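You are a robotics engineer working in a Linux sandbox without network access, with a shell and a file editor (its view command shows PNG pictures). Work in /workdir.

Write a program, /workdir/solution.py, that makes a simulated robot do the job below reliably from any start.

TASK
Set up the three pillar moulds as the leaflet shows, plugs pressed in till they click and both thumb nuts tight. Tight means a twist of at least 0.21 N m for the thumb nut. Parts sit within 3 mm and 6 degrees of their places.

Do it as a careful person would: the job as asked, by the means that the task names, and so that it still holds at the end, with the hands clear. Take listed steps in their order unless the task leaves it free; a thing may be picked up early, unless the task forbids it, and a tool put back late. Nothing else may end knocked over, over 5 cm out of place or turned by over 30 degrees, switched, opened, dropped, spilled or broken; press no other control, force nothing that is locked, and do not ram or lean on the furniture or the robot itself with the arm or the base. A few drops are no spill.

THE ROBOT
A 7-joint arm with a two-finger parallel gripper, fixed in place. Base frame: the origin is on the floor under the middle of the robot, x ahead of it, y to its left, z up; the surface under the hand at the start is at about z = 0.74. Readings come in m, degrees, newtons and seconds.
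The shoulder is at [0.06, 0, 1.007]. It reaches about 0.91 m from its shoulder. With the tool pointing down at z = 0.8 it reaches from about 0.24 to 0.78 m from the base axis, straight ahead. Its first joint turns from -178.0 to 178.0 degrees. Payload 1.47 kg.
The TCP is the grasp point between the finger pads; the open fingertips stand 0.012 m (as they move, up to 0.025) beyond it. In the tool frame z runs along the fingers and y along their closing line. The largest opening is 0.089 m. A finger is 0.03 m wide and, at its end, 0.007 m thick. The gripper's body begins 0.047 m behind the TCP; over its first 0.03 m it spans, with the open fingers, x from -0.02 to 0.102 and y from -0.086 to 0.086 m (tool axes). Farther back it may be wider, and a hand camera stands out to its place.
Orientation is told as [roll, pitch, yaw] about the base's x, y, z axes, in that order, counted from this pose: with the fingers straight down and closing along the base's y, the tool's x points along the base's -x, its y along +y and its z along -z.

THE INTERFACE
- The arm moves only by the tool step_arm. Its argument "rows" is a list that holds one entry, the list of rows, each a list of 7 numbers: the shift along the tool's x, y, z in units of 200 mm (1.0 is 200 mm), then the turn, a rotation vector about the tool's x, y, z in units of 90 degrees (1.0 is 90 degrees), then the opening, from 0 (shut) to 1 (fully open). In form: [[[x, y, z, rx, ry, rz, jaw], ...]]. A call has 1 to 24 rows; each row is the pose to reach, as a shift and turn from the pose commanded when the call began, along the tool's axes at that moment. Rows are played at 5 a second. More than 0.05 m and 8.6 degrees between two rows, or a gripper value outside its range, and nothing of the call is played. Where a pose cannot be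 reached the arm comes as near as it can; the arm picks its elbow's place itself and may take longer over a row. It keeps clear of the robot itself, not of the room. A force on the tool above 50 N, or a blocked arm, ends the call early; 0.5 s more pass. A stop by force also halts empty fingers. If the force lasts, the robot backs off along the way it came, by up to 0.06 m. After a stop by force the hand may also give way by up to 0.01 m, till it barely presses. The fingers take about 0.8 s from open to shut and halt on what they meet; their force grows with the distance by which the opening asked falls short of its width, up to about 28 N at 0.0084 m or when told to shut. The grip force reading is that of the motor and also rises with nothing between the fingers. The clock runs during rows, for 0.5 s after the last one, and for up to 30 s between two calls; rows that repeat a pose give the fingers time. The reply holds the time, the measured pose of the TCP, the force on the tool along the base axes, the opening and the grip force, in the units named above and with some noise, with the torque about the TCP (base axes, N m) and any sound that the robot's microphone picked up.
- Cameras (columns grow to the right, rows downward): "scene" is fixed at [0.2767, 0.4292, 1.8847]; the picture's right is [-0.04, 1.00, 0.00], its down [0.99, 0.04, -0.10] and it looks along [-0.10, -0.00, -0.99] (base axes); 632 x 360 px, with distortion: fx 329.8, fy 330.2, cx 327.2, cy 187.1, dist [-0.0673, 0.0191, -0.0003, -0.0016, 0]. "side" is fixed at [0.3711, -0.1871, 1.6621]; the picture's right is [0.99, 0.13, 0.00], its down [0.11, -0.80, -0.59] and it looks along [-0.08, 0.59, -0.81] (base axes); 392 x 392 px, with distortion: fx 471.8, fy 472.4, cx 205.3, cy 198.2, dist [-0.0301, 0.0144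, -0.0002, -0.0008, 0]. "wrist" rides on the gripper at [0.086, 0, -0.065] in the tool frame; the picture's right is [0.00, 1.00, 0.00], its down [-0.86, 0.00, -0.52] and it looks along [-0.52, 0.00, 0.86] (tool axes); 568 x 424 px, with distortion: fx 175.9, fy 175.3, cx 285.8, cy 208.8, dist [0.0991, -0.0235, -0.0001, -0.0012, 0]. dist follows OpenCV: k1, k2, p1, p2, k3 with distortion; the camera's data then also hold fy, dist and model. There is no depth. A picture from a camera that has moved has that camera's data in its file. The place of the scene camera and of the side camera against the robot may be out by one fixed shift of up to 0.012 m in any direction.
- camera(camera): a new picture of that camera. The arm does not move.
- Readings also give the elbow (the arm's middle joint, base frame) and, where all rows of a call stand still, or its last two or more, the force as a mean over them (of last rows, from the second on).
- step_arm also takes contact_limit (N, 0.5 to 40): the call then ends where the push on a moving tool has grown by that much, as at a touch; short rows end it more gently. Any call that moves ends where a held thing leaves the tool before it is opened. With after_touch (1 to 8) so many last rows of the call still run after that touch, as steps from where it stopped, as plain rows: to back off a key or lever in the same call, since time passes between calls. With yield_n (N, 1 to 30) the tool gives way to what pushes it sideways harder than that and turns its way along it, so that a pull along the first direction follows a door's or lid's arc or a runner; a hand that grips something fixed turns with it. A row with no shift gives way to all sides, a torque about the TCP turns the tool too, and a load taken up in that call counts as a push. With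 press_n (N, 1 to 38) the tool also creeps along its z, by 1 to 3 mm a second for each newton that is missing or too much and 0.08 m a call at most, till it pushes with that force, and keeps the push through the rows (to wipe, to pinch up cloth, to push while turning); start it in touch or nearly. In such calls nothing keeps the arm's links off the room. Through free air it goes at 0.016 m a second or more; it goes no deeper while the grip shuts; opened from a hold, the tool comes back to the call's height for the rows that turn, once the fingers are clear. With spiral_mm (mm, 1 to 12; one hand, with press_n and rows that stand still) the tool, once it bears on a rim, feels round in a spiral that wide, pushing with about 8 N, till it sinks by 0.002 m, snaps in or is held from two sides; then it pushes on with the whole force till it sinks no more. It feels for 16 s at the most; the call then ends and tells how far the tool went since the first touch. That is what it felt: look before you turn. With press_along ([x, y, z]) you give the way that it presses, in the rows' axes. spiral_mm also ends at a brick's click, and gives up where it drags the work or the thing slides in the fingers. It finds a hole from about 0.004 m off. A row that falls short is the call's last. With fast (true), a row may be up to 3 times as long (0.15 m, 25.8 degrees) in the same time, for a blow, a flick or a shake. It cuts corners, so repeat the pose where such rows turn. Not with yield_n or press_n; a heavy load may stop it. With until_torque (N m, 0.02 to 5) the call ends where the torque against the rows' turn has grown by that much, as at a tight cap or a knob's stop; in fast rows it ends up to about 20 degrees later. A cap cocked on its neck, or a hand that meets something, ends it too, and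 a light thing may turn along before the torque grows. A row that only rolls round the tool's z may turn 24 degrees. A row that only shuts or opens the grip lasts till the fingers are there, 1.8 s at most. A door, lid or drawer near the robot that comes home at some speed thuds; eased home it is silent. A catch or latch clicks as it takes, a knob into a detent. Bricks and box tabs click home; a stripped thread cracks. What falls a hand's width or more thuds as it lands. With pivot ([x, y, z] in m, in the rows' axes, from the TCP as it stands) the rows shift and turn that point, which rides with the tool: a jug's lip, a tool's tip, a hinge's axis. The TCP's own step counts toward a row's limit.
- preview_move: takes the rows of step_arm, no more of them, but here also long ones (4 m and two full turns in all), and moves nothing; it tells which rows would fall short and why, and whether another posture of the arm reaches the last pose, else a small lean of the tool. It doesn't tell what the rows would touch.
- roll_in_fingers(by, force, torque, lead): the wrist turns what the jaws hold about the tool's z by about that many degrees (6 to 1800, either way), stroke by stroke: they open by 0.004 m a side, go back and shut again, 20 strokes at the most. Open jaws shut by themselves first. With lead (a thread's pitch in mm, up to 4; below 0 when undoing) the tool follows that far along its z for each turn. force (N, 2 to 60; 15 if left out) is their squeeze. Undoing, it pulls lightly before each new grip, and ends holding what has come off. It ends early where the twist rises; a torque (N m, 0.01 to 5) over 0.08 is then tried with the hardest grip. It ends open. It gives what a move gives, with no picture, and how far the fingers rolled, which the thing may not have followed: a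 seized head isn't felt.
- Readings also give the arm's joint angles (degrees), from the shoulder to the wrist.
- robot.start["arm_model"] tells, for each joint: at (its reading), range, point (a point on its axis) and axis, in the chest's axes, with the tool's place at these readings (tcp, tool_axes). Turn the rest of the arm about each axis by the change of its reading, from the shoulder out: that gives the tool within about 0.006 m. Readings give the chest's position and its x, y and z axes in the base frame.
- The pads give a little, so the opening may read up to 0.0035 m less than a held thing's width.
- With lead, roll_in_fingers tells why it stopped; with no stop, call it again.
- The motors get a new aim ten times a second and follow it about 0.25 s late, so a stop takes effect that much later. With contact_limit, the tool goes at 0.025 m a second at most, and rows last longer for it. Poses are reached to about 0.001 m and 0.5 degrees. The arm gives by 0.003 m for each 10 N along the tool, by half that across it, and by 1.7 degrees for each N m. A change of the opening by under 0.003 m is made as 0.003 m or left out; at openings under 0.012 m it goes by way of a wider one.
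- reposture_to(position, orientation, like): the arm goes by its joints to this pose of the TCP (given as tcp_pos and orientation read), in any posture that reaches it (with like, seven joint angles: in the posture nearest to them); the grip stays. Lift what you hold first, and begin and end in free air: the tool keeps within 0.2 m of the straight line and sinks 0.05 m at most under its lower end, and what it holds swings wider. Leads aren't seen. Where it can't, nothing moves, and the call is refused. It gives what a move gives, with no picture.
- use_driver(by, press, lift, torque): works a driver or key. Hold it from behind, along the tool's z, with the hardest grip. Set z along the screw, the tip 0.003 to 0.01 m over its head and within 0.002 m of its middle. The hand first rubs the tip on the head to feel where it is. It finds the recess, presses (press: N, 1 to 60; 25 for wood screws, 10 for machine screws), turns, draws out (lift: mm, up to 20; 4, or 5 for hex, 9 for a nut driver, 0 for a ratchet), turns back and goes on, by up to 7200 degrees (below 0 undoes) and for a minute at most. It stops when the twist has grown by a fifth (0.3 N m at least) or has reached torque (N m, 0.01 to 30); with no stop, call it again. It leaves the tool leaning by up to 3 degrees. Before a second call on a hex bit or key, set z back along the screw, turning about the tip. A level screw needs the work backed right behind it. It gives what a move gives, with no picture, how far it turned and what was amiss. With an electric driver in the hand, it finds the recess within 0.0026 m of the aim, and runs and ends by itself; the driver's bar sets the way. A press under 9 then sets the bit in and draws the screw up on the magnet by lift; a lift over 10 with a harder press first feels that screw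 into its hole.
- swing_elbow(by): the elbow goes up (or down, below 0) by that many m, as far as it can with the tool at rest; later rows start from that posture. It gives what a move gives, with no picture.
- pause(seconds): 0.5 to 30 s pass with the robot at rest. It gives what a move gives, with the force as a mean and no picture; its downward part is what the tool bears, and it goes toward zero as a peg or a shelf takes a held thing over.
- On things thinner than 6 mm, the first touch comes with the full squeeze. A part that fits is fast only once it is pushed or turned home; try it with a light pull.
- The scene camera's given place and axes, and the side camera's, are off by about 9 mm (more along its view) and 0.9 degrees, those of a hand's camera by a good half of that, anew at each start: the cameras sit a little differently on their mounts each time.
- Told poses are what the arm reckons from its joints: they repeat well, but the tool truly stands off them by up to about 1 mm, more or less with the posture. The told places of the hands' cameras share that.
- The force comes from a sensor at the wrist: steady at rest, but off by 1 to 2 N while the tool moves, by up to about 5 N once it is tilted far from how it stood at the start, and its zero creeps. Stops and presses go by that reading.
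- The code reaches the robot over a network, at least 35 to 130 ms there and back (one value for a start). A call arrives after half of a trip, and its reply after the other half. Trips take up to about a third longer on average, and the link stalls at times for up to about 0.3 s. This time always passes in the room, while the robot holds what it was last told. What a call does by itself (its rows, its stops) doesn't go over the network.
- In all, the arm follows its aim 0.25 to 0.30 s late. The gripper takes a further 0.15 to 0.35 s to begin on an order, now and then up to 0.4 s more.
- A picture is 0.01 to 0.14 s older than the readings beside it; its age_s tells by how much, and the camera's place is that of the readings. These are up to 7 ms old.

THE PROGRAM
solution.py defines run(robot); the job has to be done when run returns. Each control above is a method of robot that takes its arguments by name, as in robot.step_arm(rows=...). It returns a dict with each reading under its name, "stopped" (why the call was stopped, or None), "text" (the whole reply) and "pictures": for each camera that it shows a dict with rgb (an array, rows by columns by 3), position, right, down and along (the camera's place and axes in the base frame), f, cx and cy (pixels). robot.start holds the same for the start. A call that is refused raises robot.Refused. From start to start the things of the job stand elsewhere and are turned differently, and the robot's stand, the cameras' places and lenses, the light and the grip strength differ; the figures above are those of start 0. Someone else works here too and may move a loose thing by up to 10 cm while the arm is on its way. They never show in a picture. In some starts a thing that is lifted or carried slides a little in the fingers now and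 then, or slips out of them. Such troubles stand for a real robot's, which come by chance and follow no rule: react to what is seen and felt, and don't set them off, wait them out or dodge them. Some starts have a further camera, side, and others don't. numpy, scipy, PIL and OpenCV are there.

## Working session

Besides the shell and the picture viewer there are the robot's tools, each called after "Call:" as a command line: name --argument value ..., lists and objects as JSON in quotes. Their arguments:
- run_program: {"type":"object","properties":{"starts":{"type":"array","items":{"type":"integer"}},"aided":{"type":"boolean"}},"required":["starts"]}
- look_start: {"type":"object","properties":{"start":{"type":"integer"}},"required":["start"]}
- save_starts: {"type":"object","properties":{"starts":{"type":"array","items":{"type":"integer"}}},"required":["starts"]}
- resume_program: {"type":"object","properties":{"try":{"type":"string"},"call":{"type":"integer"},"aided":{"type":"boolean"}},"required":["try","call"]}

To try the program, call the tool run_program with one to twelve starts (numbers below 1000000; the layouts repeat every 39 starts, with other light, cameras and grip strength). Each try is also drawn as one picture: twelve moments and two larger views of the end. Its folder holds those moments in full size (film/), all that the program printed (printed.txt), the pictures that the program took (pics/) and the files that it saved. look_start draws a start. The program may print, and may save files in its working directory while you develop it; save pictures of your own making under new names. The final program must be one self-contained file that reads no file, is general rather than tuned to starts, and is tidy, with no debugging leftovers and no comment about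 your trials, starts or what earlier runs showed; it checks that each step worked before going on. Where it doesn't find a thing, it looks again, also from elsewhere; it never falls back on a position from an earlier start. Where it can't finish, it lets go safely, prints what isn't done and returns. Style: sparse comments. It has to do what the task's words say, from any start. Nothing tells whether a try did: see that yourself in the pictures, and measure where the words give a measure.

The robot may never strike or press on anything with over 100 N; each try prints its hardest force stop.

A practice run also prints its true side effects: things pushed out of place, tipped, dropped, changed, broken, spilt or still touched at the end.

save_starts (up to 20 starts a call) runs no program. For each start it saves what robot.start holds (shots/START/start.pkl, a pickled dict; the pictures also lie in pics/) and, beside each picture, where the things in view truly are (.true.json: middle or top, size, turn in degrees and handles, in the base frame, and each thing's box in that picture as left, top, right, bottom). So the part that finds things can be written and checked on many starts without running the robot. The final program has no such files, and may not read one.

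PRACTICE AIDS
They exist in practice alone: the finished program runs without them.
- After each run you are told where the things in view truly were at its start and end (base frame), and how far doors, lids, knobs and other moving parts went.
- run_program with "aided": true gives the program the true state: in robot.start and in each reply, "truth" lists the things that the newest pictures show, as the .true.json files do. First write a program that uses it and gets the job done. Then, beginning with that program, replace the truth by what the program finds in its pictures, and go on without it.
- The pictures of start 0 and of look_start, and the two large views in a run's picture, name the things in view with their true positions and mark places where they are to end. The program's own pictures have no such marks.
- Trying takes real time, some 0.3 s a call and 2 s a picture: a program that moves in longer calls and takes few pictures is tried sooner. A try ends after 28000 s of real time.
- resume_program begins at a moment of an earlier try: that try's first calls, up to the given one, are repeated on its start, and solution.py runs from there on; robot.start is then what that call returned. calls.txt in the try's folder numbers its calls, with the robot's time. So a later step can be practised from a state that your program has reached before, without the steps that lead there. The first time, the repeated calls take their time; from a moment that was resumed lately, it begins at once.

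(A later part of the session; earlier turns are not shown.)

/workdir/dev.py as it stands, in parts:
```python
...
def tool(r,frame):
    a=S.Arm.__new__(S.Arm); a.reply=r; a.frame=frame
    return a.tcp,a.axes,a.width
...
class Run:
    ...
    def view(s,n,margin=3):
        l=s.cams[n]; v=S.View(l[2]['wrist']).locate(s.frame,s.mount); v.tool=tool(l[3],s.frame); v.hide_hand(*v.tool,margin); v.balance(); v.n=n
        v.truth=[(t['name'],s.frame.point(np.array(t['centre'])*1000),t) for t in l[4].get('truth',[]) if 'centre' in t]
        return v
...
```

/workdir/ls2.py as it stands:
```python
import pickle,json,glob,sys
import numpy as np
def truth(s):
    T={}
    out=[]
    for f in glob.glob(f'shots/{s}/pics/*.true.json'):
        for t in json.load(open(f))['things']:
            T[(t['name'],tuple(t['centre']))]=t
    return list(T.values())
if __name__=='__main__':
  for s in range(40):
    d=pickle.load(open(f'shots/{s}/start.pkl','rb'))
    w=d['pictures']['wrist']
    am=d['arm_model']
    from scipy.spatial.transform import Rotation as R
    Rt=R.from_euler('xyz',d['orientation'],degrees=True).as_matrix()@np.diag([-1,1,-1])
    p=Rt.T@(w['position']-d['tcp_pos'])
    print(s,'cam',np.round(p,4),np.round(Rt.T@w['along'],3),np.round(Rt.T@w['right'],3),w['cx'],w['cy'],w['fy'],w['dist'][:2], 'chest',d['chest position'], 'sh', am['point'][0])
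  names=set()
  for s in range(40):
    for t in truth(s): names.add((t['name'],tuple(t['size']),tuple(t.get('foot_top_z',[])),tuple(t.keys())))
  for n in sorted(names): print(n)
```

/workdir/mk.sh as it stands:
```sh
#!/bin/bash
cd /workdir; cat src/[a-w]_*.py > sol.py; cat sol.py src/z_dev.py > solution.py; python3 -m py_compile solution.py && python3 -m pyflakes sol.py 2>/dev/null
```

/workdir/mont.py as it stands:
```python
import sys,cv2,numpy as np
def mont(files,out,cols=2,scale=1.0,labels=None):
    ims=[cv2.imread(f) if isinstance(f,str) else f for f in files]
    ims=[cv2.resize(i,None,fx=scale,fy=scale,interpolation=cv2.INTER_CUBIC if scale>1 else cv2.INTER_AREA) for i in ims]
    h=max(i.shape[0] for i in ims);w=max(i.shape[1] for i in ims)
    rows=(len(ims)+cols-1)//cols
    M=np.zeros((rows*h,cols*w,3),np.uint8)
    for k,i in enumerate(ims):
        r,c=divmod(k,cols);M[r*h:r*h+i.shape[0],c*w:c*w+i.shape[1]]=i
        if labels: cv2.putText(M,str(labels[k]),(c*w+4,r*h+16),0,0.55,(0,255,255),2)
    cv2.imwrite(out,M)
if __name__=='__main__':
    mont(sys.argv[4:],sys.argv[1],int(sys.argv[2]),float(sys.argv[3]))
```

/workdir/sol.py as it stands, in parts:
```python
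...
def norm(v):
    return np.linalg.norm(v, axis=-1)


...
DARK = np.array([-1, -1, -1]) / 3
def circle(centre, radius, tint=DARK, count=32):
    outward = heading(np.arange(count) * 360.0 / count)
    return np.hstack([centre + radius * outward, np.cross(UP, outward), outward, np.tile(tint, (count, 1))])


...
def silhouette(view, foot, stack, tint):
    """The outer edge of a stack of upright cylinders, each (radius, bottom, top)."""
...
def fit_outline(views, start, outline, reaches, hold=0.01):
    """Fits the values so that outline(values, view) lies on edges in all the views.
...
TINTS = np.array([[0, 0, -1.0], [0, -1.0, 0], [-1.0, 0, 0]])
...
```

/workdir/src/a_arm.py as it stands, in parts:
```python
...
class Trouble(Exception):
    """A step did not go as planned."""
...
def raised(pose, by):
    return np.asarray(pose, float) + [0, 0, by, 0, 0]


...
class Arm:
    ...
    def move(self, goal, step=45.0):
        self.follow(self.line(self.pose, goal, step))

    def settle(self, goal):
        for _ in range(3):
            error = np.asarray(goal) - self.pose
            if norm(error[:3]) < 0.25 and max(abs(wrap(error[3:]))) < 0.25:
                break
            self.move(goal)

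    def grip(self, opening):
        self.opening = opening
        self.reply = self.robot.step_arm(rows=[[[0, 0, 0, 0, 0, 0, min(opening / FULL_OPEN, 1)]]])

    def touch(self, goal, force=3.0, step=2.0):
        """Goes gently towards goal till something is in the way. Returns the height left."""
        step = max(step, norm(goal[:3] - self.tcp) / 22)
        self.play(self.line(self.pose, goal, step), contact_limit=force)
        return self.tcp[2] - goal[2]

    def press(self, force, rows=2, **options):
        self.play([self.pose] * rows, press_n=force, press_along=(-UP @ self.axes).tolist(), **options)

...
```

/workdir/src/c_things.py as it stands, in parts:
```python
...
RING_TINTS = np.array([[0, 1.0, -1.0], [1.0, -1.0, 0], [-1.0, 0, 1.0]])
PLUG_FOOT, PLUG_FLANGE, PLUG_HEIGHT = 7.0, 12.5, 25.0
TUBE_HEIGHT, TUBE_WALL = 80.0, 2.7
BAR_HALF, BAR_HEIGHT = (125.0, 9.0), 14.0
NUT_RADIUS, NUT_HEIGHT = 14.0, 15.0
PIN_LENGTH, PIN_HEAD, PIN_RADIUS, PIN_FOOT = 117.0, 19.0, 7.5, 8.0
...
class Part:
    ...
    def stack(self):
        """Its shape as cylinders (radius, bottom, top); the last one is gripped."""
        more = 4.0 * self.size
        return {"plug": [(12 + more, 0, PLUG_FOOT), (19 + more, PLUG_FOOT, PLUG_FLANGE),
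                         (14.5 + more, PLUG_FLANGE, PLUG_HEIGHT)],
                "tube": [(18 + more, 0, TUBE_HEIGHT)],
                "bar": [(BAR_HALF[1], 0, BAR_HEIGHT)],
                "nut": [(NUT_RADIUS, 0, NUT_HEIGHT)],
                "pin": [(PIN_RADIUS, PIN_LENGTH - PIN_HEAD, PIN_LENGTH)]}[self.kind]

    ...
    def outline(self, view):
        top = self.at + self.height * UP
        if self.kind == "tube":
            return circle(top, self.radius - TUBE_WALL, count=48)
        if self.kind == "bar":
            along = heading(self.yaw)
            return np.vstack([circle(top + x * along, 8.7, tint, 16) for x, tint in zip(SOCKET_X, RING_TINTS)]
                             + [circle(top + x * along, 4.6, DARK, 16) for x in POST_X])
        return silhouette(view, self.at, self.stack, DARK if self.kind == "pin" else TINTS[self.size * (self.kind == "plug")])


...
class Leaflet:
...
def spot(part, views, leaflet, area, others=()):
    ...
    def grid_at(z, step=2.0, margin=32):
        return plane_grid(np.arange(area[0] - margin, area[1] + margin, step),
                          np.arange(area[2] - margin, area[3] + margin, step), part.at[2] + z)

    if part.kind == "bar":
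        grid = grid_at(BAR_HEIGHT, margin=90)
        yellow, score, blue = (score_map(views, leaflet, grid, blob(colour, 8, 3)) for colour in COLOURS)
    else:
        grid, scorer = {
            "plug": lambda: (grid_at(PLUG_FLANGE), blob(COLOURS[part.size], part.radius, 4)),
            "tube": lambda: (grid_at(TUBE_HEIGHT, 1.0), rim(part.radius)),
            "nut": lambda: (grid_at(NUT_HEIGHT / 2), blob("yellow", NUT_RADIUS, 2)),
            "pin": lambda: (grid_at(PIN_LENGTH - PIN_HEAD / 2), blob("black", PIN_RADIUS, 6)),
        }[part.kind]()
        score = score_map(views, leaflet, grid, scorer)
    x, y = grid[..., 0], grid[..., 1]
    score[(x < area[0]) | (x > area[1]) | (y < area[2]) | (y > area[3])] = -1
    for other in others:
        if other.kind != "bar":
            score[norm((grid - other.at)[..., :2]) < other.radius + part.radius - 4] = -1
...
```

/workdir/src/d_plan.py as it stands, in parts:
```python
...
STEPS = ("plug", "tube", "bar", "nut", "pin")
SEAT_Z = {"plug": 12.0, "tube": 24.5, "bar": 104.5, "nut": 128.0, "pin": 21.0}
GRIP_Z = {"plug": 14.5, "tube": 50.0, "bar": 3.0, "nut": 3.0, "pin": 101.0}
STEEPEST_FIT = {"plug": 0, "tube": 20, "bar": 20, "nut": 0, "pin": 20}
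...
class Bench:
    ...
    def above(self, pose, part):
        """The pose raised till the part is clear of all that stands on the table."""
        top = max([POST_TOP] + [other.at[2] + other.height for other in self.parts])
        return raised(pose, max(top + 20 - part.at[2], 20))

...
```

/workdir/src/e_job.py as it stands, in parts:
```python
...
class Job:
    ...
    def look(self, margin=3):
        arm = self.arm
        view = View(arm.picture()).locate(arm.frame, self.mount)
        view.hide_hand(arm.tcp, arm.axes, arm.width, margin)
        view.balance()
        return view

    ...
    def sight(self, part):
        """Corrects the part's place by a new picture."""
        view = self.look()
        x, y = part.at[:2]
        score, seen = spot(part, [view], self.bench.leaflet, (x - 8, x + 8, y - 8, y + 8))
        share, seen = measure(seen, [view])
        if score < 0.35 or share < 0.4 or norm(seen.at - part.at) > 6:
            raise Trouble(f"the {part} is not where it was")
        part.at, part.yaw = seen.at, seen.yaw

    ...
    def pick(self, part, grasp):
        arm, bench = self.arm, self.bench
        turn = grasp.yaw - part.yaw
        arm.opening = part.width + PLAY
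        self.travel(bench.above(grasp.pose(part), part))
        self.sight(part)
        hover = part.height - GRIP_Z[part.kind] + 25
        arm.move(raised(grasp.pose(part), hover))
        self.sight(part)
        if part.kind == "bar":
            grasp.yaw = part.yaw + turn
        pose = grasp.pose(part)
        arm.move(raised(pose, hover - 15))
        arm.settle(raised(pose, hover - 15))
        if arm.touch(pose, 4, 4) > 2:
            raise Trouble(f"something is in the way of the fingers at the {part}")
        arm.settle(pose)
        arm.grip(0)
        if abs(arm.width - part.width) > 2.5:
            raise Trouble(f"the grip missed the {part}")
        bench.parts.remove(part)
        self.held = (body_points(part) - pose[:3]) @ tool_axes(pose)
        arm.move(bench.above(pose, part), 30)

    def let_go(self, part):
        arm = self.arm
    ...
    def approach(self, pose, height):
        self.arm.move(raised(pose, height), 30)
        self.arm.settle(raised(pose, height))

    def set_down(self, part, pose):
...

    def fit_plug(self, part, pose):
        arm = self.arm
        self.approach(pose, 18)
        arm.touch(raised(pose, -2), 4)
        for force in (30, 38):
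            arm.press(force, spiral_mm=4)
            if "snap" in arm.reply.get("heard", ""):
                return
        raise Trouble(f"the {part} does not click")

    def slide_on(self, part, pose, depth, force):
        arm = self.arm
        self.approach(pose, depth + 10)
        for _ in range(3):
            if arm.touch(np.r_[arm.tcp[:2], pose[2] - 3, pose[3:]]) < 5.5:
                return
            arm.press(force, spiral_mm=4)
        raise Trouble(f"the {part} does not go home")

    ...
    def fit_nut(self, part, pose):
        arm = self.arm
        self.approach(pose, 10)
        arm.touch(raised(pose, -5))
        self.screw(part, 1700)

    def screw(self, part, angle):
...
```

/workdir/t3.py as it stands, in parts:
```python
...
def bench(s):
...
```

View /workdir/v/a.png

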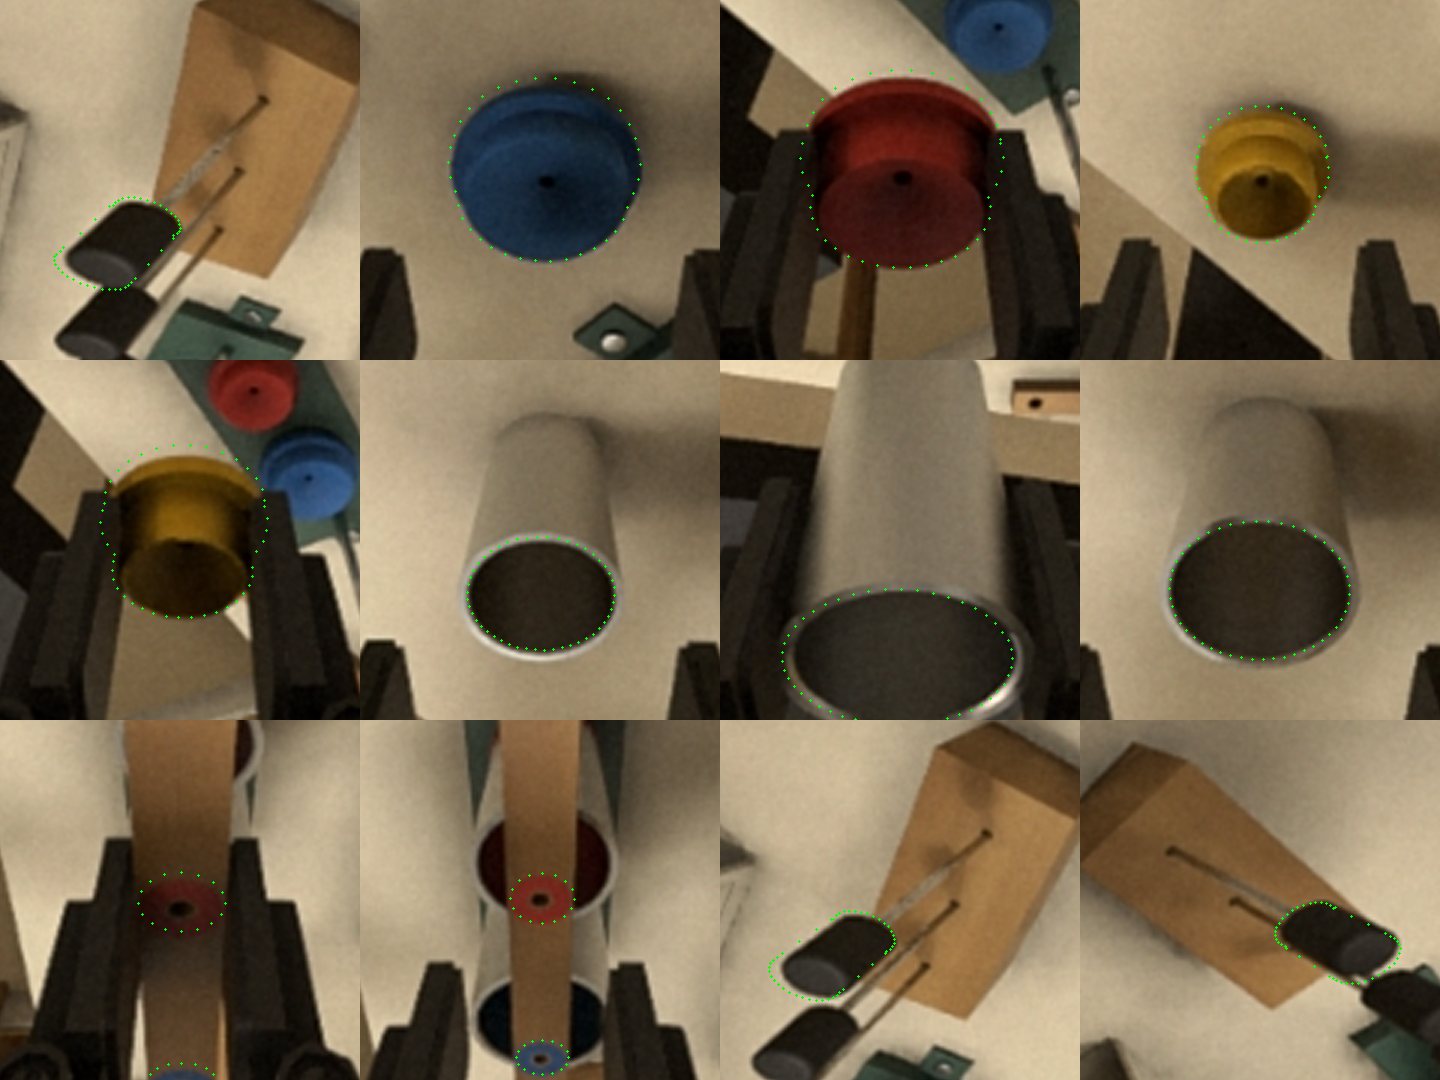

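```bash
cd /workdir && cat > t5.py <<'E'
from dev import *
import itertools
def collect(names,kind,maxd=230):
    G={}
    for nm in names:
        R=Run(nm)
        for n in sorted(R.cams)[12:]:
            v=R.view(n)
            for p in filter(None,(true_part(R,t) for t in v.truth)):
                d=p.at-v.tool[0]
                if p.kind==kind and p.at[2]<9.5 and S.norm(d[:2])<45 and -d[2]<maxd+p.height and v.tool[2]>p.width+5:
                    G.setdefault((nm,p.size,tuple(p.at.round())),[p,[]])[1].append(v)
    return list(G.values())
def fit(G,shape0,outl):
    idx={v:(k) for k,(p,vs) in enumerate(G) for v in vs}; n=len(shape0)
    def o(val,v):
        k=idx[v]; p=G[k][0]
        return outl(v,p,p.at+[*val[n+2*k:n+2*k+2],0],val[:n])
    val,sh=S.fit_outline(list(idx),np.r_[shape0,np.zeros(2*len(G))],o,(4,3,2,2),0.05)
    print('n',len(G),len(idx),'shape',val[:n],'share %.2f'%sh,'xy rms',val[n:].std())
if __name__=='__main__':
    N=sys.argv[1:]
    fit(collect(N,'plug'),[19,8.5,12.5,14.5,25],lambda v,p,at,s:S.silhouette(v,at,[(s[0]+4*p.size,s[1],s[2]),(s[3]+4*p.size,s[2],s[4])],S.TINTS[p.size]))
    fit(collect(N,'nut'),[14,3,14.5,4],lambda v,p,at,s:np.vstack([S.silhouette(v,at,[(s[0],s[1],s[2])],S.TINTS[0]),S.circle(at+s[2]*S.UP,s[3],count=16)]))
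    fit(collect(N,'tube'),[15.3,80],lambda v,p,at,s:S.circle(at+s[1]*S.UP,s[0]+4*p.size,count=48))
E
python3 t5.py 014_start0 014_start9 014_start21
```

```text
n 12 27 shape [18.78  8.38 13.82 13.94 24.26] share 0.96 xy rms 0.50325188181662
n 3 7 shape [13.39  4.21 15.67  3.93] share 0.96 xy rms 0.2592742240531712
n 3 6 shape [15.26 80.54] share 0.97 xy rms 0.659541203872222
```

```bash
cd /workdir && python3 - <<'E'
p='src/c_things.py'; s=open(p).read()
s=s.replace("PLUG_FOOT, PLUG_FLANGE, PLUG_HEIGHT = 7.0, 12.5, 25.0","PLUG_FOOT, PLUG_FLANGE, PLUG_HEIGHT = 8.2, 13.3, 24.3")
s=s.replace("NUT_RADIUS, NUT_HEIGHT = 14.0, 15.0","NUT_COLLAR, NUT_RADIUS, NUT_HEIGHT = 4.0, 13.6, 15.2")
s=s.replace("(19 + more, PLUG_FOOT","(18.8 + more, PLUG_FOOT").replace("(14.5 + more, PLUG_FLANGE","(14.1 + more, PLUG_FLANGE")
s=s.replace("[(12 + more, 0, PLUG_FOOT), (18.8 + more, PLUG_FOOT, PLUG_FLANGE),\n                         (14.1","[(18.8 + more, PLUG_FOOT, PLUG_FLANGE), (14.1")
s=s.replace('"nut": [(NUT_RADIUS, 0, NUT_HEIGHT)]','"nut": [(NUT_RADIUS, NUT_COLLAR, NUT_HEIGHT)]')
s=s.replace('''        return silhouette(view, self.at, self.stack, DARK if self.kind == "pin" else TINTS[self.size * (self.kind == "plug")])''','''        if self.kind == "nut":
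            return np.vstack([silhouette(view, self.at, self.stack, TINTS[0]), circle(top, 3.9, count=24)])
        return silhouette(view, self.at, self.stack, DARK if self.kind == "pin" else TINTS[self.size])''')
s=s.replace('grid_at(NUT_HEIGHT / 2)','grid_at(NUT_HEIGHT - 5)')
open(p,'w').write(s)
p='src/d_plan.py'; s=open(p).read()
s=s.replace('GRIP_Z = {"plug": 14.5, "tube": 50.0, "bar": 3.0, "nut": 3.0,','GRIP_Z = {"plug": 15.0, "tube": 50.0, "bar": 3.0, "nut": 4.0,')
s=s.replace('"tube": 24.5, "bar": 104.5','"tube": 25.0, "bar": 105.0')
open(p,'w').write(s)
p='src/a_arm.py'; s=open(p).read()
a=s.index("    def settle(self"); b=s.index("    def grip(self")
s=s[:a]+s[b:]
open(p,'w').write(s)
p='src/e_job.py'; s=open(p).read()
s=s.replace('''        arm.move(raised(pose, hover - 15))
        arm.settle(raised(pose, hover - 15))
''','''        arm.move(raised(pose, hover - 15))
''').replace("        arm.settle(pose)\n","").replace("        self.arm.settle(raised(pose, height))\n","")
s=s.replace('''        arm.move(bench.above(pose, part), 30)

    def let_go''','''        self.look()
        arm.move(bench.above(pose, part), 30)
        self.look()

    def let_go''')
a=s.index("    def fit_plug"); b=s.index("    def slide_on")
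s=s[:a]+'''    def fit_plug(self, part, pose):
        arm = self.arm
        self.approach(pose, 18)
        if arm.touch(raised(pose, -2), 4) > 5.5:
            arm.press(30, spiral_mm=4)
        for force in (25, 38, 38):
            if "snap" not in arm.reply.get("heard", ""):
                arm.press(force, 12)
        if "snap" not in arm.reply.get("heard", ""):
            raise Trouble(f"the {part} does not click")

'''+s[b:]
s=s.replace('''        arm.touch(raised(pose, -5))
''','''        arm.touch(raised(pose, -5))
        arm.press(8, spiral_mm=3)
''')
open(p,'w').write(s)
E
./mk.sh
```

```text
(no output)
```

Call:
run_program --starts '[0,1,2,3,5,9]' --aided true

```text
start 0: the program ran to its end; ended at 162 s after 105 calls; force stops 0; side effects: none; picture: runs/015_start0/film.png
truly, at the start (base frame, m): slim mould tube middle [0.183, 0.386, 0.78], turned -164.0 degrees; wick pin middle [0.454, 0.32, 0.806], turned 136.0 degrees; medium mould tube middle [0.14, 0.613, 0.78], turned -107.0 degrees; wick pin middle [0.483, 0.292, 0.806], turned 136.0 degrees; wide mould tube middle [0.049, 0.812, 0.78], turned 61.0 degrees; wick pin middle [0.512, 0.265, 0.806], turned 136.0 degrees; wick bar middle [0.413, 0.237, 0.747], turned -29.0 degrees; mould plug middle [0.283, 0.499, 0.752], turned -29.0 degrees; mould plug middle [-0.003, 0.754, 0.752], turned 158.0 degrees; mould plug middle [0.059, 0.702, 0.752], turned -157.0 degrees; thumb nut middle [0.548, 0.367, 0.747], turned 99.0 degrees; thumb nut middle [0.609, 0.257, 0.747], turned -175.0 degrees; mould leaflet middle [0.354, 0.558, 0.89], turned -46.0 degrees
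truly, at the end (base frame, m): slim mould tube middle [0.183, 0.386, 0.78], turned -164.0 degrees; wick pin middle [0.454, 0.32, 0.806], turned 136.0 degrees; medium mould tube middle [0.14, 0.613, 0.78], turned -107.0 degrees; wick pin middle [0.483, 0.292, 0.806], turned 136.0 degrees; wide mould tube middle [0.049, 0.812, 0.78], turned 61.0 degrees; wick pin middle [0.512, 0.265, 0.806], turned 136.0 degrees; wick bar middle [0.413, 0.237, 0.747], turned -29.0 degrees; mould plug middle [0.19, 0.496, 0.765], turned -100.0 degrees; mould plug middle [0.034, 0.674, 0.752], turned -175.0 degrees; mould plug middle [0.281, 0.405, 0.765], turned 81.0 degrees; thumb nut middle [0.548, 0.367, 0.747], turned 99.0 degrees; thumb nut middle [0.609, 0.257, 0.747], turned -175.0 degrees; mould leaflet middle [0.354, 0.558, 0.89], turned -46.0 degrees; blue tape gun middle [-0.417, 0.692, 0.769], turned 55.0 degrees
stopped in row 6: the held thing left the tool; the commanded pose is now the measured one
Not done: stopped in row 6: the held thing left the tool; the commanded pose is now the measured one
t 162 cpu 19

start 1: the program ran to its end; ended at 161 s after 110 calls; force stops 0; side effects: none; picture: runs/015_start1/film.png
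truly, at the start (base frame, m): slim mould tube middle [0.166, 0.462, 0.78], turned 144.0 degrees; wick pin middle [0.505, 0.221, 0.806], turned 145.0 degrees; medium mould tube middle [0.163, 0.642, 0.78], turned -152.0 degrees; wick pin middle [0.538, 0.199, 0.806], turned 145.0 degrees; wide mould tube middle [0.15, 0.743, 0.78], turned 149.0 degrees; wick pin middle [0.571, 0.176, 0.806], turned 145.0 degrees; wick bar middle [0.445, 0.142, 0.747], turned -54.0 degrees; mould plug middle [0.222, 0.694, 0.752], turned 163.0 degrees; mould plug middle [0.182, 0.543, 0.752], turned -103.0 degrees; mould plug middle [0.027, 0.642, 0.752], turned 96.0 degrees; thumb nut middle [0.597, 0.112, 0.747], turned -179.0 degrees; thumb nut middle [0.599, 0.275, 0.747], turned -150.0 degrees
truly, at the end (base frame, m): slim mould tube middle [0.166, 0.462, 0.78], turned 144.0 degrees; wick pin middle [0.505, 0.221, 0.806], turned 145.0 degrees; medium mould tube middle [0.163, 0.642, 0.78], turned -152.0 degrees; wick pin middle [0.538, 0.199, 0.806], turned 145.0 degrees; wide mould tube middle [0.15, 0.743, 0.78], turned 149.0 degrees; wick pin middle [0.571, 0.176, 0.806], turned 145.0 degrees; wick bar middle [0.445, 0.142, 0.747], turned -54.0 degrees; mould plug middle [-0.023, 0.649, 0.757], turned 42.0 degrees; mould plug middle [0.304, 0.382, 0.765], turned -92.0 degrees; mould plug middle [0.351, 0.334, 0.765], turned -24.0 degrees; thumb nut middle [0.597, 0.112, 0.747], turned -179.0 degrees; thumb nut middle [0.599, 0.275, 0.747], turned -150.0 degrees; mould leaflet middle [0.414, 0.5, 0.89], turned -46.0 degrees
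the red plug is not where it was
stopped in row 5: the held thing left the tool; the commanded pose is now the measured one
Not done: stopped in row 5: the held thing left the tool; the commanded pose is now the measured one
t 161 cpu 24

start 2: the program ran to its end; ended at 149 s after 104 calls; force stops 0; side effects: none; picture: runs/015_start2/film.png
truly, at the start (base frame, m): slim mould tube middle [0.034, 0.802, 0.78], turned -109.0 degrees; wick pin middle [0.438, 0.402, 0.806], turned 131.0 degrees; medium mould tube middle [-0.018, 0.71, 0.78], turned -125.0 degrees; wick pin middle [0.464, 0.372, 0.806], turned 131.0 degrees; wide mould tube middle [0.142, 0.701, 0.78], turned -100.0 degrees; wick pin middle [0.491, 0.342, 0.806], turned 131.0 degrees; wick bar middle [0.481, 0.246, 0.747], turned 144.0 degrees; mould plug middle [0.086, 0.636, 0.752], turned 72.0 degrees; mould plug middle [0.142, 0.503, 0.752], turned 132.0 degrees; mould plug middle [0.285, 0.558, 0.752], turned -87.0 degrees; thumb nut middle [0.305, 0.369, 0.747], turned -174.0 degrees; thumb nut middle [0.392, 0.46, 0.747], turned 140.0 degrees; mould leaflet middle [0.385, 0.597, 0.89], turned -45.0 degrees
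truly, at the end (base frame, m): slim mould tube middle [0.034, 0.802, 0.78], turned -109.0 degrees; wick pin middle [0.438, 0.402, 0.806], turned 131.0 degrees; medium mould tube middle [-0.018, 0.71, 0.78], turned -125.0 degrees; wick pin middle [0.464, 0.372, 0.806], turned 131.0 degrees; wide mould tube middle [0.142, 0.701, 0.78], turned -100.0 degrees; wick pin middle [0.491, 0.342, 0.806], turned 131.0 degrees; wick bar middle [0.481, 0.246, 0.747], turned 144.0 degrees; mould plug middle [0.226, 0.531, 0.765], turned 111.0 degrees; mould plug middle [0.269, 0.488, 0.765], turned 123.0 degrees; mould plug middle [0.283, 0.557, 0.754], turned -86.0 degrees; thumb nut middle [0.305, 0.369, 0.747], turned -174.0 degrees; thumb nut middle [0.605, 0.286, 0.747], turned -40.0 degrees; mould leaflet middle [0.385, 0.597, 0.89], turned -45.0 degrees; pin block middle [0.465, 0.373, 0.76], turned -49.0 degrees
stopped in row 4: the held thing left the tool; the commanded pose is now the measured one
Not done: stopped in row 4: the held thing left the tool; the commanded pose is now the measured one
t 149 cpu 26

start 3: the program ran to its end; ended at 703 s after 270 calls; force stops 0; side effects: none; picture: runs/015_start3/film.png
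truly, at the start (base frame, m): slim mould tube middle [0.142, 0.526, 0.78], turned 127.0 degrees; wick pin middle [0.527, 0.105, 0.806], turned 135.0 degrees; medium mould tube middle [0.118, 0.438, 0.78], turned -159.0 degrees; wick pin middle [0.555, 0.077, 0.806], turned 135.0 degrees; wide mould tube middle [0.172, 0.322, 0.78], turned 133.0 degrees; wick pin middle [0.583, 0.048, 0.806], turned 135.0 degrees; wick bar middle [0.535, -0.017, 0.747], turned -44.0 degrees; mould plug middle [0.241, 0.506, 0.752], turned 139.0 degrees; mould plug middle [0.065, 0.558, 0.752], turned -135.0 degrees; mould plug middle [0.008, 0.626, 0.752], turned 8.0 degrees; thumb nut middle [0.639, 0.143, 0.747], turned -126.0 degrees; thumb nut middle [0.636, -0.026, 0.747], turned 38.0 degrees; mould leaflet middle [0.489, 0.348, 0.89], turned -44.0 degrees; pin block middle [0.555, 0.078, 0.76], turned -45.0 degrees
truly, at the end (base frame, m): slim mould tube middle [0.296, 0.319, 0.805], turned 147.0 degrees; wick pin middle [0.527, 0.105, 0.806], turned 135.0 degrees; medium mould tube middle [0.34, 0.276, 0.805], turned 161.0 degrees; wick pin middle [0.555, 0.077, 0.806], turned 135.0 degrees; wide mould tube middle [0.387, 0.229, 0.805], turned 52.0 degrees; wick pin middle [0.583, 0.048, 0.806], turned 135.0 degrees; wick bar middle [0.343, 0.273, 0.852], turned -45.0 degrees; mould plug middle [0.296, 0.319, 0.765], turned -142.0 degrees; mould plug middle [0.339, 0.276, 0.765], turned 114.0 degrees; mould plug middle [0.387, 0.228, 0.765], turned -111.0 degrees; thumb nut middle [0.422, 0.193, 0.866], turned 70.0 degrees; thumb nut middle [0.264, 0.351, 0.867], turned -106.0 degrees; mould leaflet middle [0.489, 0.348, 0.89], turned -44.0 degrees; pin block middle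 [0.555, 0.078, 0.76], turned -45.0 degrees
truly, parts that move: brown carton right top flap turns from 90 (shut) to 0 (open) degrees: -0 at the start, -0 to -0 on the way, -0 at the end
the yellow plug is not where it was
the nut is not where it was
Not done: it turns too hard, or the strokes slip, at about 0.24 N m
t 703 cpu 32

start 5: the program ran to its end; ended at 691 s after 247 calls; force stops 0; side effects: none; picture: runs/015_start5/film.png
truly, at the start (base frame, m): slim mould tube middle [0.121, 0.649, 0.78], turned -75.0 degrees; wick pin middle [0.529, 0.176, 0.806], turned 144.0 degrees; medium mould tube middle [0.223, 0.64, 0.78], turned -146.0 degrees; wick pin middle [0.562, 0.153, 0.806], turned 144.0 degrees; wide mould tube middle [0.153, 0.514, 0.78], turned -121.0 degrees; wick pin middle [0.594, 0.129, 0.806], turned 144.0 degrees; wick bar middle [0.537, 0.059, 0.747], turned -50.0 degrees; mould plug middle [0.264, 0.327, 0.752], turned 0.0 degrees; mould plug middle [0.085, 0.56, 0.752], turned 23.0 degrees; mould plug middle [0.193, 0.388, 0.752], turned 166.0 degrees; thumb nut middle [0.601, 0.262, 0.747], turned -119.0 degrees; thumb nut middle [0.674, 0.251, 0.747], turned 56.0 degrees; mould leaflet middle [0.424, 0.46, 0.89], turned -39.0 degrees; pin block middle [0.562, 0.154, 0.76], turned -36.0 degrees
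truly, at the end (base frame, m): slim mould tube middle [0.296, 0.389, 0.805], turned -65.0 degrees; wick pin middle [0.529, 0.176, 0.806], turned 144.0 degrees; medium mould tube middle [0.34, 0.346, 0.805], turned 104.0 degrees; wick pin middle [0.562, 0.153, 0.806], turned 144.0 degrees; wide mould tube middle [0.386, 0.299, 0.805], turned 159.0 degrees; wick pin middle [0.594, 0.129, 0.806], turned 144.0 degrees; wick bar middle [0.343, 0.344, 0.852], turned -45.0 degrees; mould plug middle [0.296, 0.39, 0.765], turned 80.0 degrees; mould plug middle [0.339, 0.346, 0.765], turned 14.0 degrees; mould plug middle [0.387, 0.299, 0.765], turned 78.0 degrees; thumb nut middle [0.264, 0.422, 0.867], turned -16.0 degrees; thumb nut middle [0.422, 0.264, 0.866], turned 92.0 degrees; mould leaflet middle [0.424, 0.46, 0.89], turned -39.0 degrees; pin block middle [0.562, 0.154, 0.76], turned -36.0 degrees
the medium tube is not where it was
Not done: it turns too hard, or the strokes slip, at about 0.25 N m
t 691 cpu 26

start 9: the program ran to its end; ended at 774 s after 331 calls; force stops 0; side effects: none; picture: runs/015_start9/film.png
truly, at the start (base frame, m): slim mould tube middle [0.439, 0.131, 0.78], turned 58.0 degrees; wick pin middle [0.417, -0.206, 0.806], turned 96.0 degrees; medium mould tube middle [0.42, 0.461, 0.78], turned 111.0 degrees; wick pin middle [0.421, -0.246, 0.806], turned 96.0 degrees; wide mould tube middle [0.504, 0.383, 0.78], turned -176.0 degrees; wick pin middle [0.425, -0.285, 0.806], turned 96.0 degrees; wick bar middle [0.313, -0.146, 0.747], turned 101.0 degrees; mould plug middle [0.316, 0.344, 0.752], turned 145.0 degrees; mould plug middle [0.405, 0.354, 0.752], turned 112.0 degrees; mould plug middle [0.432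, 0.264, 0.752], turned -51.0 degrees; thumb nut middle [0.455, 0.02, 0.747], turned 71.0 degrees; thumb nut middle [0.532, -0.385, 0.747], turned 98.0 degrees; mould leaflet middle [0.547, 0.034, 0.89], turned -89.0 degrees
truly, at the end (base frame, m): slim mould tube middle [0.385, 0.116, 0.805], turned 178.0 degrees; wick pin middle [0.385, -0.013, 0.819], turned 65.0 degrees; medium mould tube middle [0.385, 0.055, 0.805], turned 71.0 degrees; wick pin middle [0.386, 0.054, 0.819], turned 166.0 degrees; wide mould tube middle [0.385, -0.012, 0.805], turned 84.0 degrees; wick pin middle [0.386, 0.116, 0.819], turned -135.0 degrees; wick bar middle [0.386, 0.049, 0.852], turned -90.0 degrees; mould plug middle [0.385, 0.116, 0.765], turned 155.0 degrees; mould plug middle [0.385, 0.055, 0.765], turned 112.0 degrees; mould plug middle [0.385, -0.012, 0.765], turned -161.0 degrees; thumb nut middle [0.385, 0.162, 0.867], turned 90.0 degrees; thumb nut middle [0.385, -0.062, 0.866], turned 138.0 degrees; mould leaflet middle [0.547, 0.034, 0.89], turned -89.0 degrees
the bar is not where it was
done
t 774 cpu 26
```

```bash
cd /workdir && for s in 0 1 2; do echo "== $s"; grep -B12 'held thing left' runs/015_start$s/trace.txt | grep -v '= spot\|> sight\|= meas\|TROUBLE' | sed 's/^ *//' | cut -c1-170 | head -9; done; for s in 3 5 9; do echo "== $s"; grep 'roll\|> tighten\|fit_nut\|spiral_mm.: 3' runs/015_start$s/trace.txt | sed "s/^ *//;s/'force': 15, 'torque': 0.3, 'lead': 1.25//" | cut -c1-250; done
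```

```text
== 0
#98 cam TRUE mould plug [-325.5    7.1   12. ] rel [  0.8   0.1 175.4] tilt 0 yaw -157
.#99 t155 step  p[-325.5    6.7   73.1  140.2    0. ] w47.6 F[ 0.5  0.1 -0.1] q[ 82  21 -19   8]  
#100 cam TRUE mould plug [-325.5    7.1   12. ] rel [ 0.3  0.4 61.1] tilt 0 yaw -157
.#101 t156 step  p[-325.6    6.    59.   139.7   -0.1] w47.6 F[ 0.2 -0.1 -0.1] q[ 82  21 -19   8]  
!#102 t158 step {'contact_limit': 4} p[-325.     6.9   39.2  140.2   -0.1] w47.6 F[ 0.3  0.  -0.1] q[ 82  21 -20   8]  
.#103 t160 step  p[-325.1    6.9   39.6  140.2   -0.1] w36.7 F[0.3 0.  0. ] q[ 82  21 -20   8]  
#104 cam TRUE mould plug [-325.5    7.1   13. ] rel [ 0.5 -0.2 26.6] tilt 0 yaw -157
!#105 t162 step  p[-324.7    6.   185.8  140.2   -0.1] w0.0 F[ 0.   0.  -0.3] q[ 84  22 -17   6] 6: the held thing left the tool 
== 1
.#102 t153 step  p[-367.     7.4   73.8  139.8   -0.1] w39.9 F[ 0.3 -0.3  0.9] q[ 81  13 -11   2]  
#103 cam TRUE mould plug [-366.2    5.7   12. ] rel [-1.5 -0.8 61.8] tilt 0 yaw 158
.#104 t154 step  p[-367.5    5.4   59.6  140.3    0. ] w39.9 F[ 0.4 -0.2  0.6] q[ 81  13 -11   2]  
!#105 t156 step {'contact_limit': 4} p[-367.7    6.8   39.3  139.7    0. ] w39.9 F[ 0.7 -0.4  0.5] q[ 81  13 -12   2]  
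.#106 t157 step  p[-367.5    6.7   40.6  139.7    0. ] w28.4 F[ 0.5 -0.4  0.7] q[ 81  13 -12   2]  
#107 cam TRUE mould plug [-366.2    5.7   13. ] rel [-1.6  0.1 27.6] tilt 0 yaw 158
.#108 t159 step  p[-367.6    7.2  187.6  140.2    0.2] w28.4 F[ 0.1 -0.6  0.1] q[ 80  15 -10   0]  
#109 cam TRUE mould plug [-366.2    5.7  160. ] rel [-2.1 -0.3 27.6] tilt 0 yaw 158
!#110 t161 step  p[-157.3    1.6  188.4  161.1    0. ] w0.0 F[0.2 0.1 1. ] q[ 61  14  -3 -40] 5: the held thing left the tool {'heard': 'thud'}
== 2
#97 cam TRUE mould leaflet [  0.2 160.1 150. ] rel [-98.7 -42.2  37.1] tilt 0 yaw -0
.#98 t143 step  p[-43.8  61.2  72.3 -89.9   0. ] w56.4 F[ 0.2  0.3 -0.1] q[  28   54  -45 -131]  
#99 cam TRUE mould plug [-43.   61.8  12. ] rel [-0.6 -0.7 60.3] tilt 0 yaw -42
.#100 t144 step  p[-43.   61.3  58.3 -89.9  -0.1] w56.4 F[ 0.1  0.4 -0.3] q[  28   53  -46 -131]  
!#101 t146 step {'contact_limit': 4} p[-42.8  62.4  38.2 -89.9   0.2] w56.4 F[ 0.1  0.5 -0.1] q[  29   52  -47 -131]  
.#102 t148 step  p[-42.8  62.4  38.5 -89.9   0.2] w43.9 F[ 0.1  0.6 -0.2] q[  29   52  -47 -131]  
#103 cam TRUE mould plug [-42.3  62.5  13. ] rel [-0.2 -0.7 25.5] tilt 0 yaw -42
!#104 t149 step  p[-43.6  61.6 153.5 270.    0.2] w22.8 F[ 0.1  0.5 -0.3] q[  27   58  -39 -134] 4: the held thing left the tool 
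== 3
> fit_nut nut*[-112.    0.  128.    0.] [-112.     0.   156.9  100.     0. ]
!#216 t316 step {'press_n': 8, 'spiral_mm': 3} p[-111.3   -1.2  153.5  100.2    2.3] w27.3 F[0.2 0.2 0.1] q[20 39  9 -2] 2: it sank and bears again, or is held from two sides {'went since the first tou': [-0.0004, -0.0007, -0.0005]}
!#217 t381 roll {'by': 1700, } p[-111.8   -0.5  148.2  -70.3   -2.3] w41.1 F[-0.2 -0.2 -0.1] T0.00 q[ 10  49  11 167]  {'fingers rolled': 1070.0, 'strokes': 7}
!#218 t431 roll {'by': 624.0, } p[-112.2    0.3  145.4   26.2    0.8] w41.1 F[-0.2 -0.3 -0.2] T-0.01 q[24 36  7 74]  {'fingers rolled': 624.0, 'strokes': 5}
> fit_nut nut*[112.   0. 128.   0.] [112.    0.  156.9  70.    0. ]
!#256 t497 step {'press_n': 8, 'spiral_mm': 3} p[111.8  -0.3 154.8  69.9   1. ] w27.3 F[ 0.5 -9.2  7.6] q[ 42 -13  -2   5]  {'went since the first tou': [-0.0004, 0.0, -0.0005]}
!#257 t560 roll {'by': 1700, } p[112.2   0.4 150.9 -80.4   0.3] w41.1 F[-0.3 -0.4 -0.5] T-0.01 q[ 12  17   1 152]  {'fingers rolled': 1050.0, 'strokes': 7}
!#258 t610 roll {'by': 644.0, } p[112.6   0.2 148.3  -4.5   1.2] w41.1 F[-0.3 -0.3 -0.4] T-0.02 q[12 16  0 78]  {'fingers rolled': 644.0, 'strokes': 5}
> tighten nut*[112.   0. 128.   0.]
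!#265 t665 roll {'by': 1800, } p[112.4   0.2 147.2  68.4  -0.1] w42.3 F[ 0.   0.  -0.5] T-0.03 q[15 13  2  3] the twist at the wrist rose to the torque asked for {'fingers rolled': 513.0, 'strokes': 6}
> tighten nut*[-112.    0.  128.    0.]
!#270 t703 roll {'by': 1800, } p[-111.6   -0.3  147.7    8.5   -0.3] w42.9 F[ 0.  -0.2 -0.4] T-0.02 q[24 35  6 92] it turns too hard, or the strokes slip, at about 0.24 N m {'fingers rolled': 231.0, 'strokes': 4}
== 5
> fit_nut nut*[-112.    0.  128.    0.] [-112.     0.   156.9  120.     0. ]
!#193 t303 step {'press_n': 8, 'spiral_mm': 3} p[-111.2   -0.6  155.   120.5    1.5] w27.9 F[1.1 0.2 0.5] q[ 46  19  -1 -10] 2: it sank and bears again, or is held from two sides {'went since the first tou': [-0.0001, -0.0006, -0.0001]}
!#194 t368 roll {'by': 1700, } p[-112.    -0.1  151.3  -39.5   -1.1] w42.3 F[0.7 0.3 0.5] T0.00 q[ 42  23  -3 152]  {'fingers rolled': 1060.0, 'strokes': 7}
!#195 t418 roll {'by': 634.0, } p[-112.     0.   148.9   45.7    2.2] w41.7 F[0.8 0.1 0.4] T0.00 q[36 29 -5 68]  {'fingers rolled': 634.0, 'strokes': 5}
> fit_nut nut*[112.   0. 128.   0.] [112.    0.  156.9  80.    0. ]
!#233 t482 step {'press_n': 8, 'spiral_mm': 3} p[112.6   0.1 155.9  80.9   1.2] w27.3 F[0.1 0.3 1.1] q[18 18  0  0] 2: it sank and bears again, or is held from two sides {'went since the first tou': [-0.0002, -0.0006, -0.0006]}
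!#234 t546 roll {'by': 1700, } p[112.3   0.1 151.9 -69.8  -0.1] w41.1 F[ 0.8 -0.1  0.2] T0.01 q[ 18  18  -1 152]  {'fingers rolled': 1050.0, 'strokes': 7}
!#235 t596 roll {'by': 644.0, } p[112.3   0.6 150.    6.    1.2] w41.1 F[0.7 0.3 0.1] T0.00 q[19 18 -2 77]  {'fingers rolled': 644.0, 'strokes': 5}
> tighten nut*[112.   0. 128.   0.]
!#242 t653 roll {'by': 1800, } p[112.3   0.3 146.6  60.4  -0.1] w42.3 F[0.2 0.  0.1] T0.00 q[19 17  0 21] the twist at the wrist rose to the torque asked for {'fingers rolled': 535.0, 'strokes': 6}
> tighten nut*[-112.    0.  128.    0.]
!#247 t691 roll {'by': 1800, } p[-111.7   -0.1  147.9   70.3    0.1] w42.9 F[0.5 0.2 0.2] T0.00 q[36 29 -3 41] it turns too hard, or the strokes slip, at about 0.25 N m {'fingers rolled': 189.0, 'strokes': 4}
== 9
> fit_nut nut*[-112.    0.  128.    0.] [-112.     0.   156.9  120.     0. ]
!#204 t291 step {'press_n': 8, 'spiral_mm': 3} p[-111.7   -0.5  155.1  120.2    0.9] w28.1 F[-1.3  0.9  0. ] q[30 -4 -1 -3] 2: it sank and bears again, or is held from two sides {'went since the first tou': [-0.0002, -0.0001, -0.0002]}
!#205 t355 roll {'by': 1700, } p[-112.1   -0.6  151.2  -60.6   -1. ] w42.0 F[-0.7 -0.1 -0.1] T0.00 q[ -7  34  12 168]  {'fingers rolled': 1080.0, 'strokes': 7}
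!#206 t405 roll {'by': 614.0, } p[-112.2   -0.4  149.1   45.1    1.4] w42.0 F[-0.6 -0.1  0.1] T-0.01 q[ 7 20  6 67]  {'fingers rolled': 614.0, 'strokes': 5}
> fit_nut nut*[112.   0. 128.   0.] [112.    0.  156.9  80.    0. ]
!#225 t435 step {'press_n': 8, 'spiral_mm': 3} p[112.    0.5 154.9  80.2   0.9] w27.6 F[-0.3  0.7 -0.1] q[-10  -1   0  -1] 2: it sank and bears again, or is held from two sides {'went since the first tou': [-0.0006, -0.0001, 0.0]}
!#226 t500 roll {'by': 1700, } p[111.5   0.1 151.6 239.   -0.6] w41.3 F[-0.2 -0.5  0. ] T-0.01 q[-63  51  31 176]  {'fingers rolled': 1100.0, 'strokes': 7}
!#227 t549 roll {'by': 594.0, } p[111.8  -0.2 149.2   4.6   0.5] w41.3 F[-0.4 -0.5  0. ] T0.00 q[-32  22  11  66]  {'fingers rolled': 594.0, 'strokes': 5}
> tighten nut*[112.   0. 128.   0.]
!#234 t597 roll {'by': 1800, } p[111.7   0.4 148.  -58.9   0.2] w42.4 F[-0.3 -0.5 -0.1] T-0.01 q[-49  37  20 122] the twist at the wrist rose to the torque asked for {'fingers rolled': 510.0, 'strokes': 5}
> tighten nut*[-112.    0.  128.    0.]
!#239 t635 roll {'by': 1800, } p[-112.1    0.3  148.6   14.5    0.1] w41.3 F[-0.1 -0.9  0. ] T0.00 q[-10  36  13  92] the twist at the wrist rose to the torque asked for {'fingers rolled': 285.0, 'strokes': 4}
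> tighten nut*[112.   0. 120.   0.]
!#244 t655 roll {'by': 1800, } p[111.8   0.5 149.3  59.7   0. ] w42.4 F[-0.2 -0.5  0.1] T0.00 q[-13   2   1  19] the twist at the wrist rose to the torque asked for {'fingers rolled': 17.0, 'strokes': 2}
```

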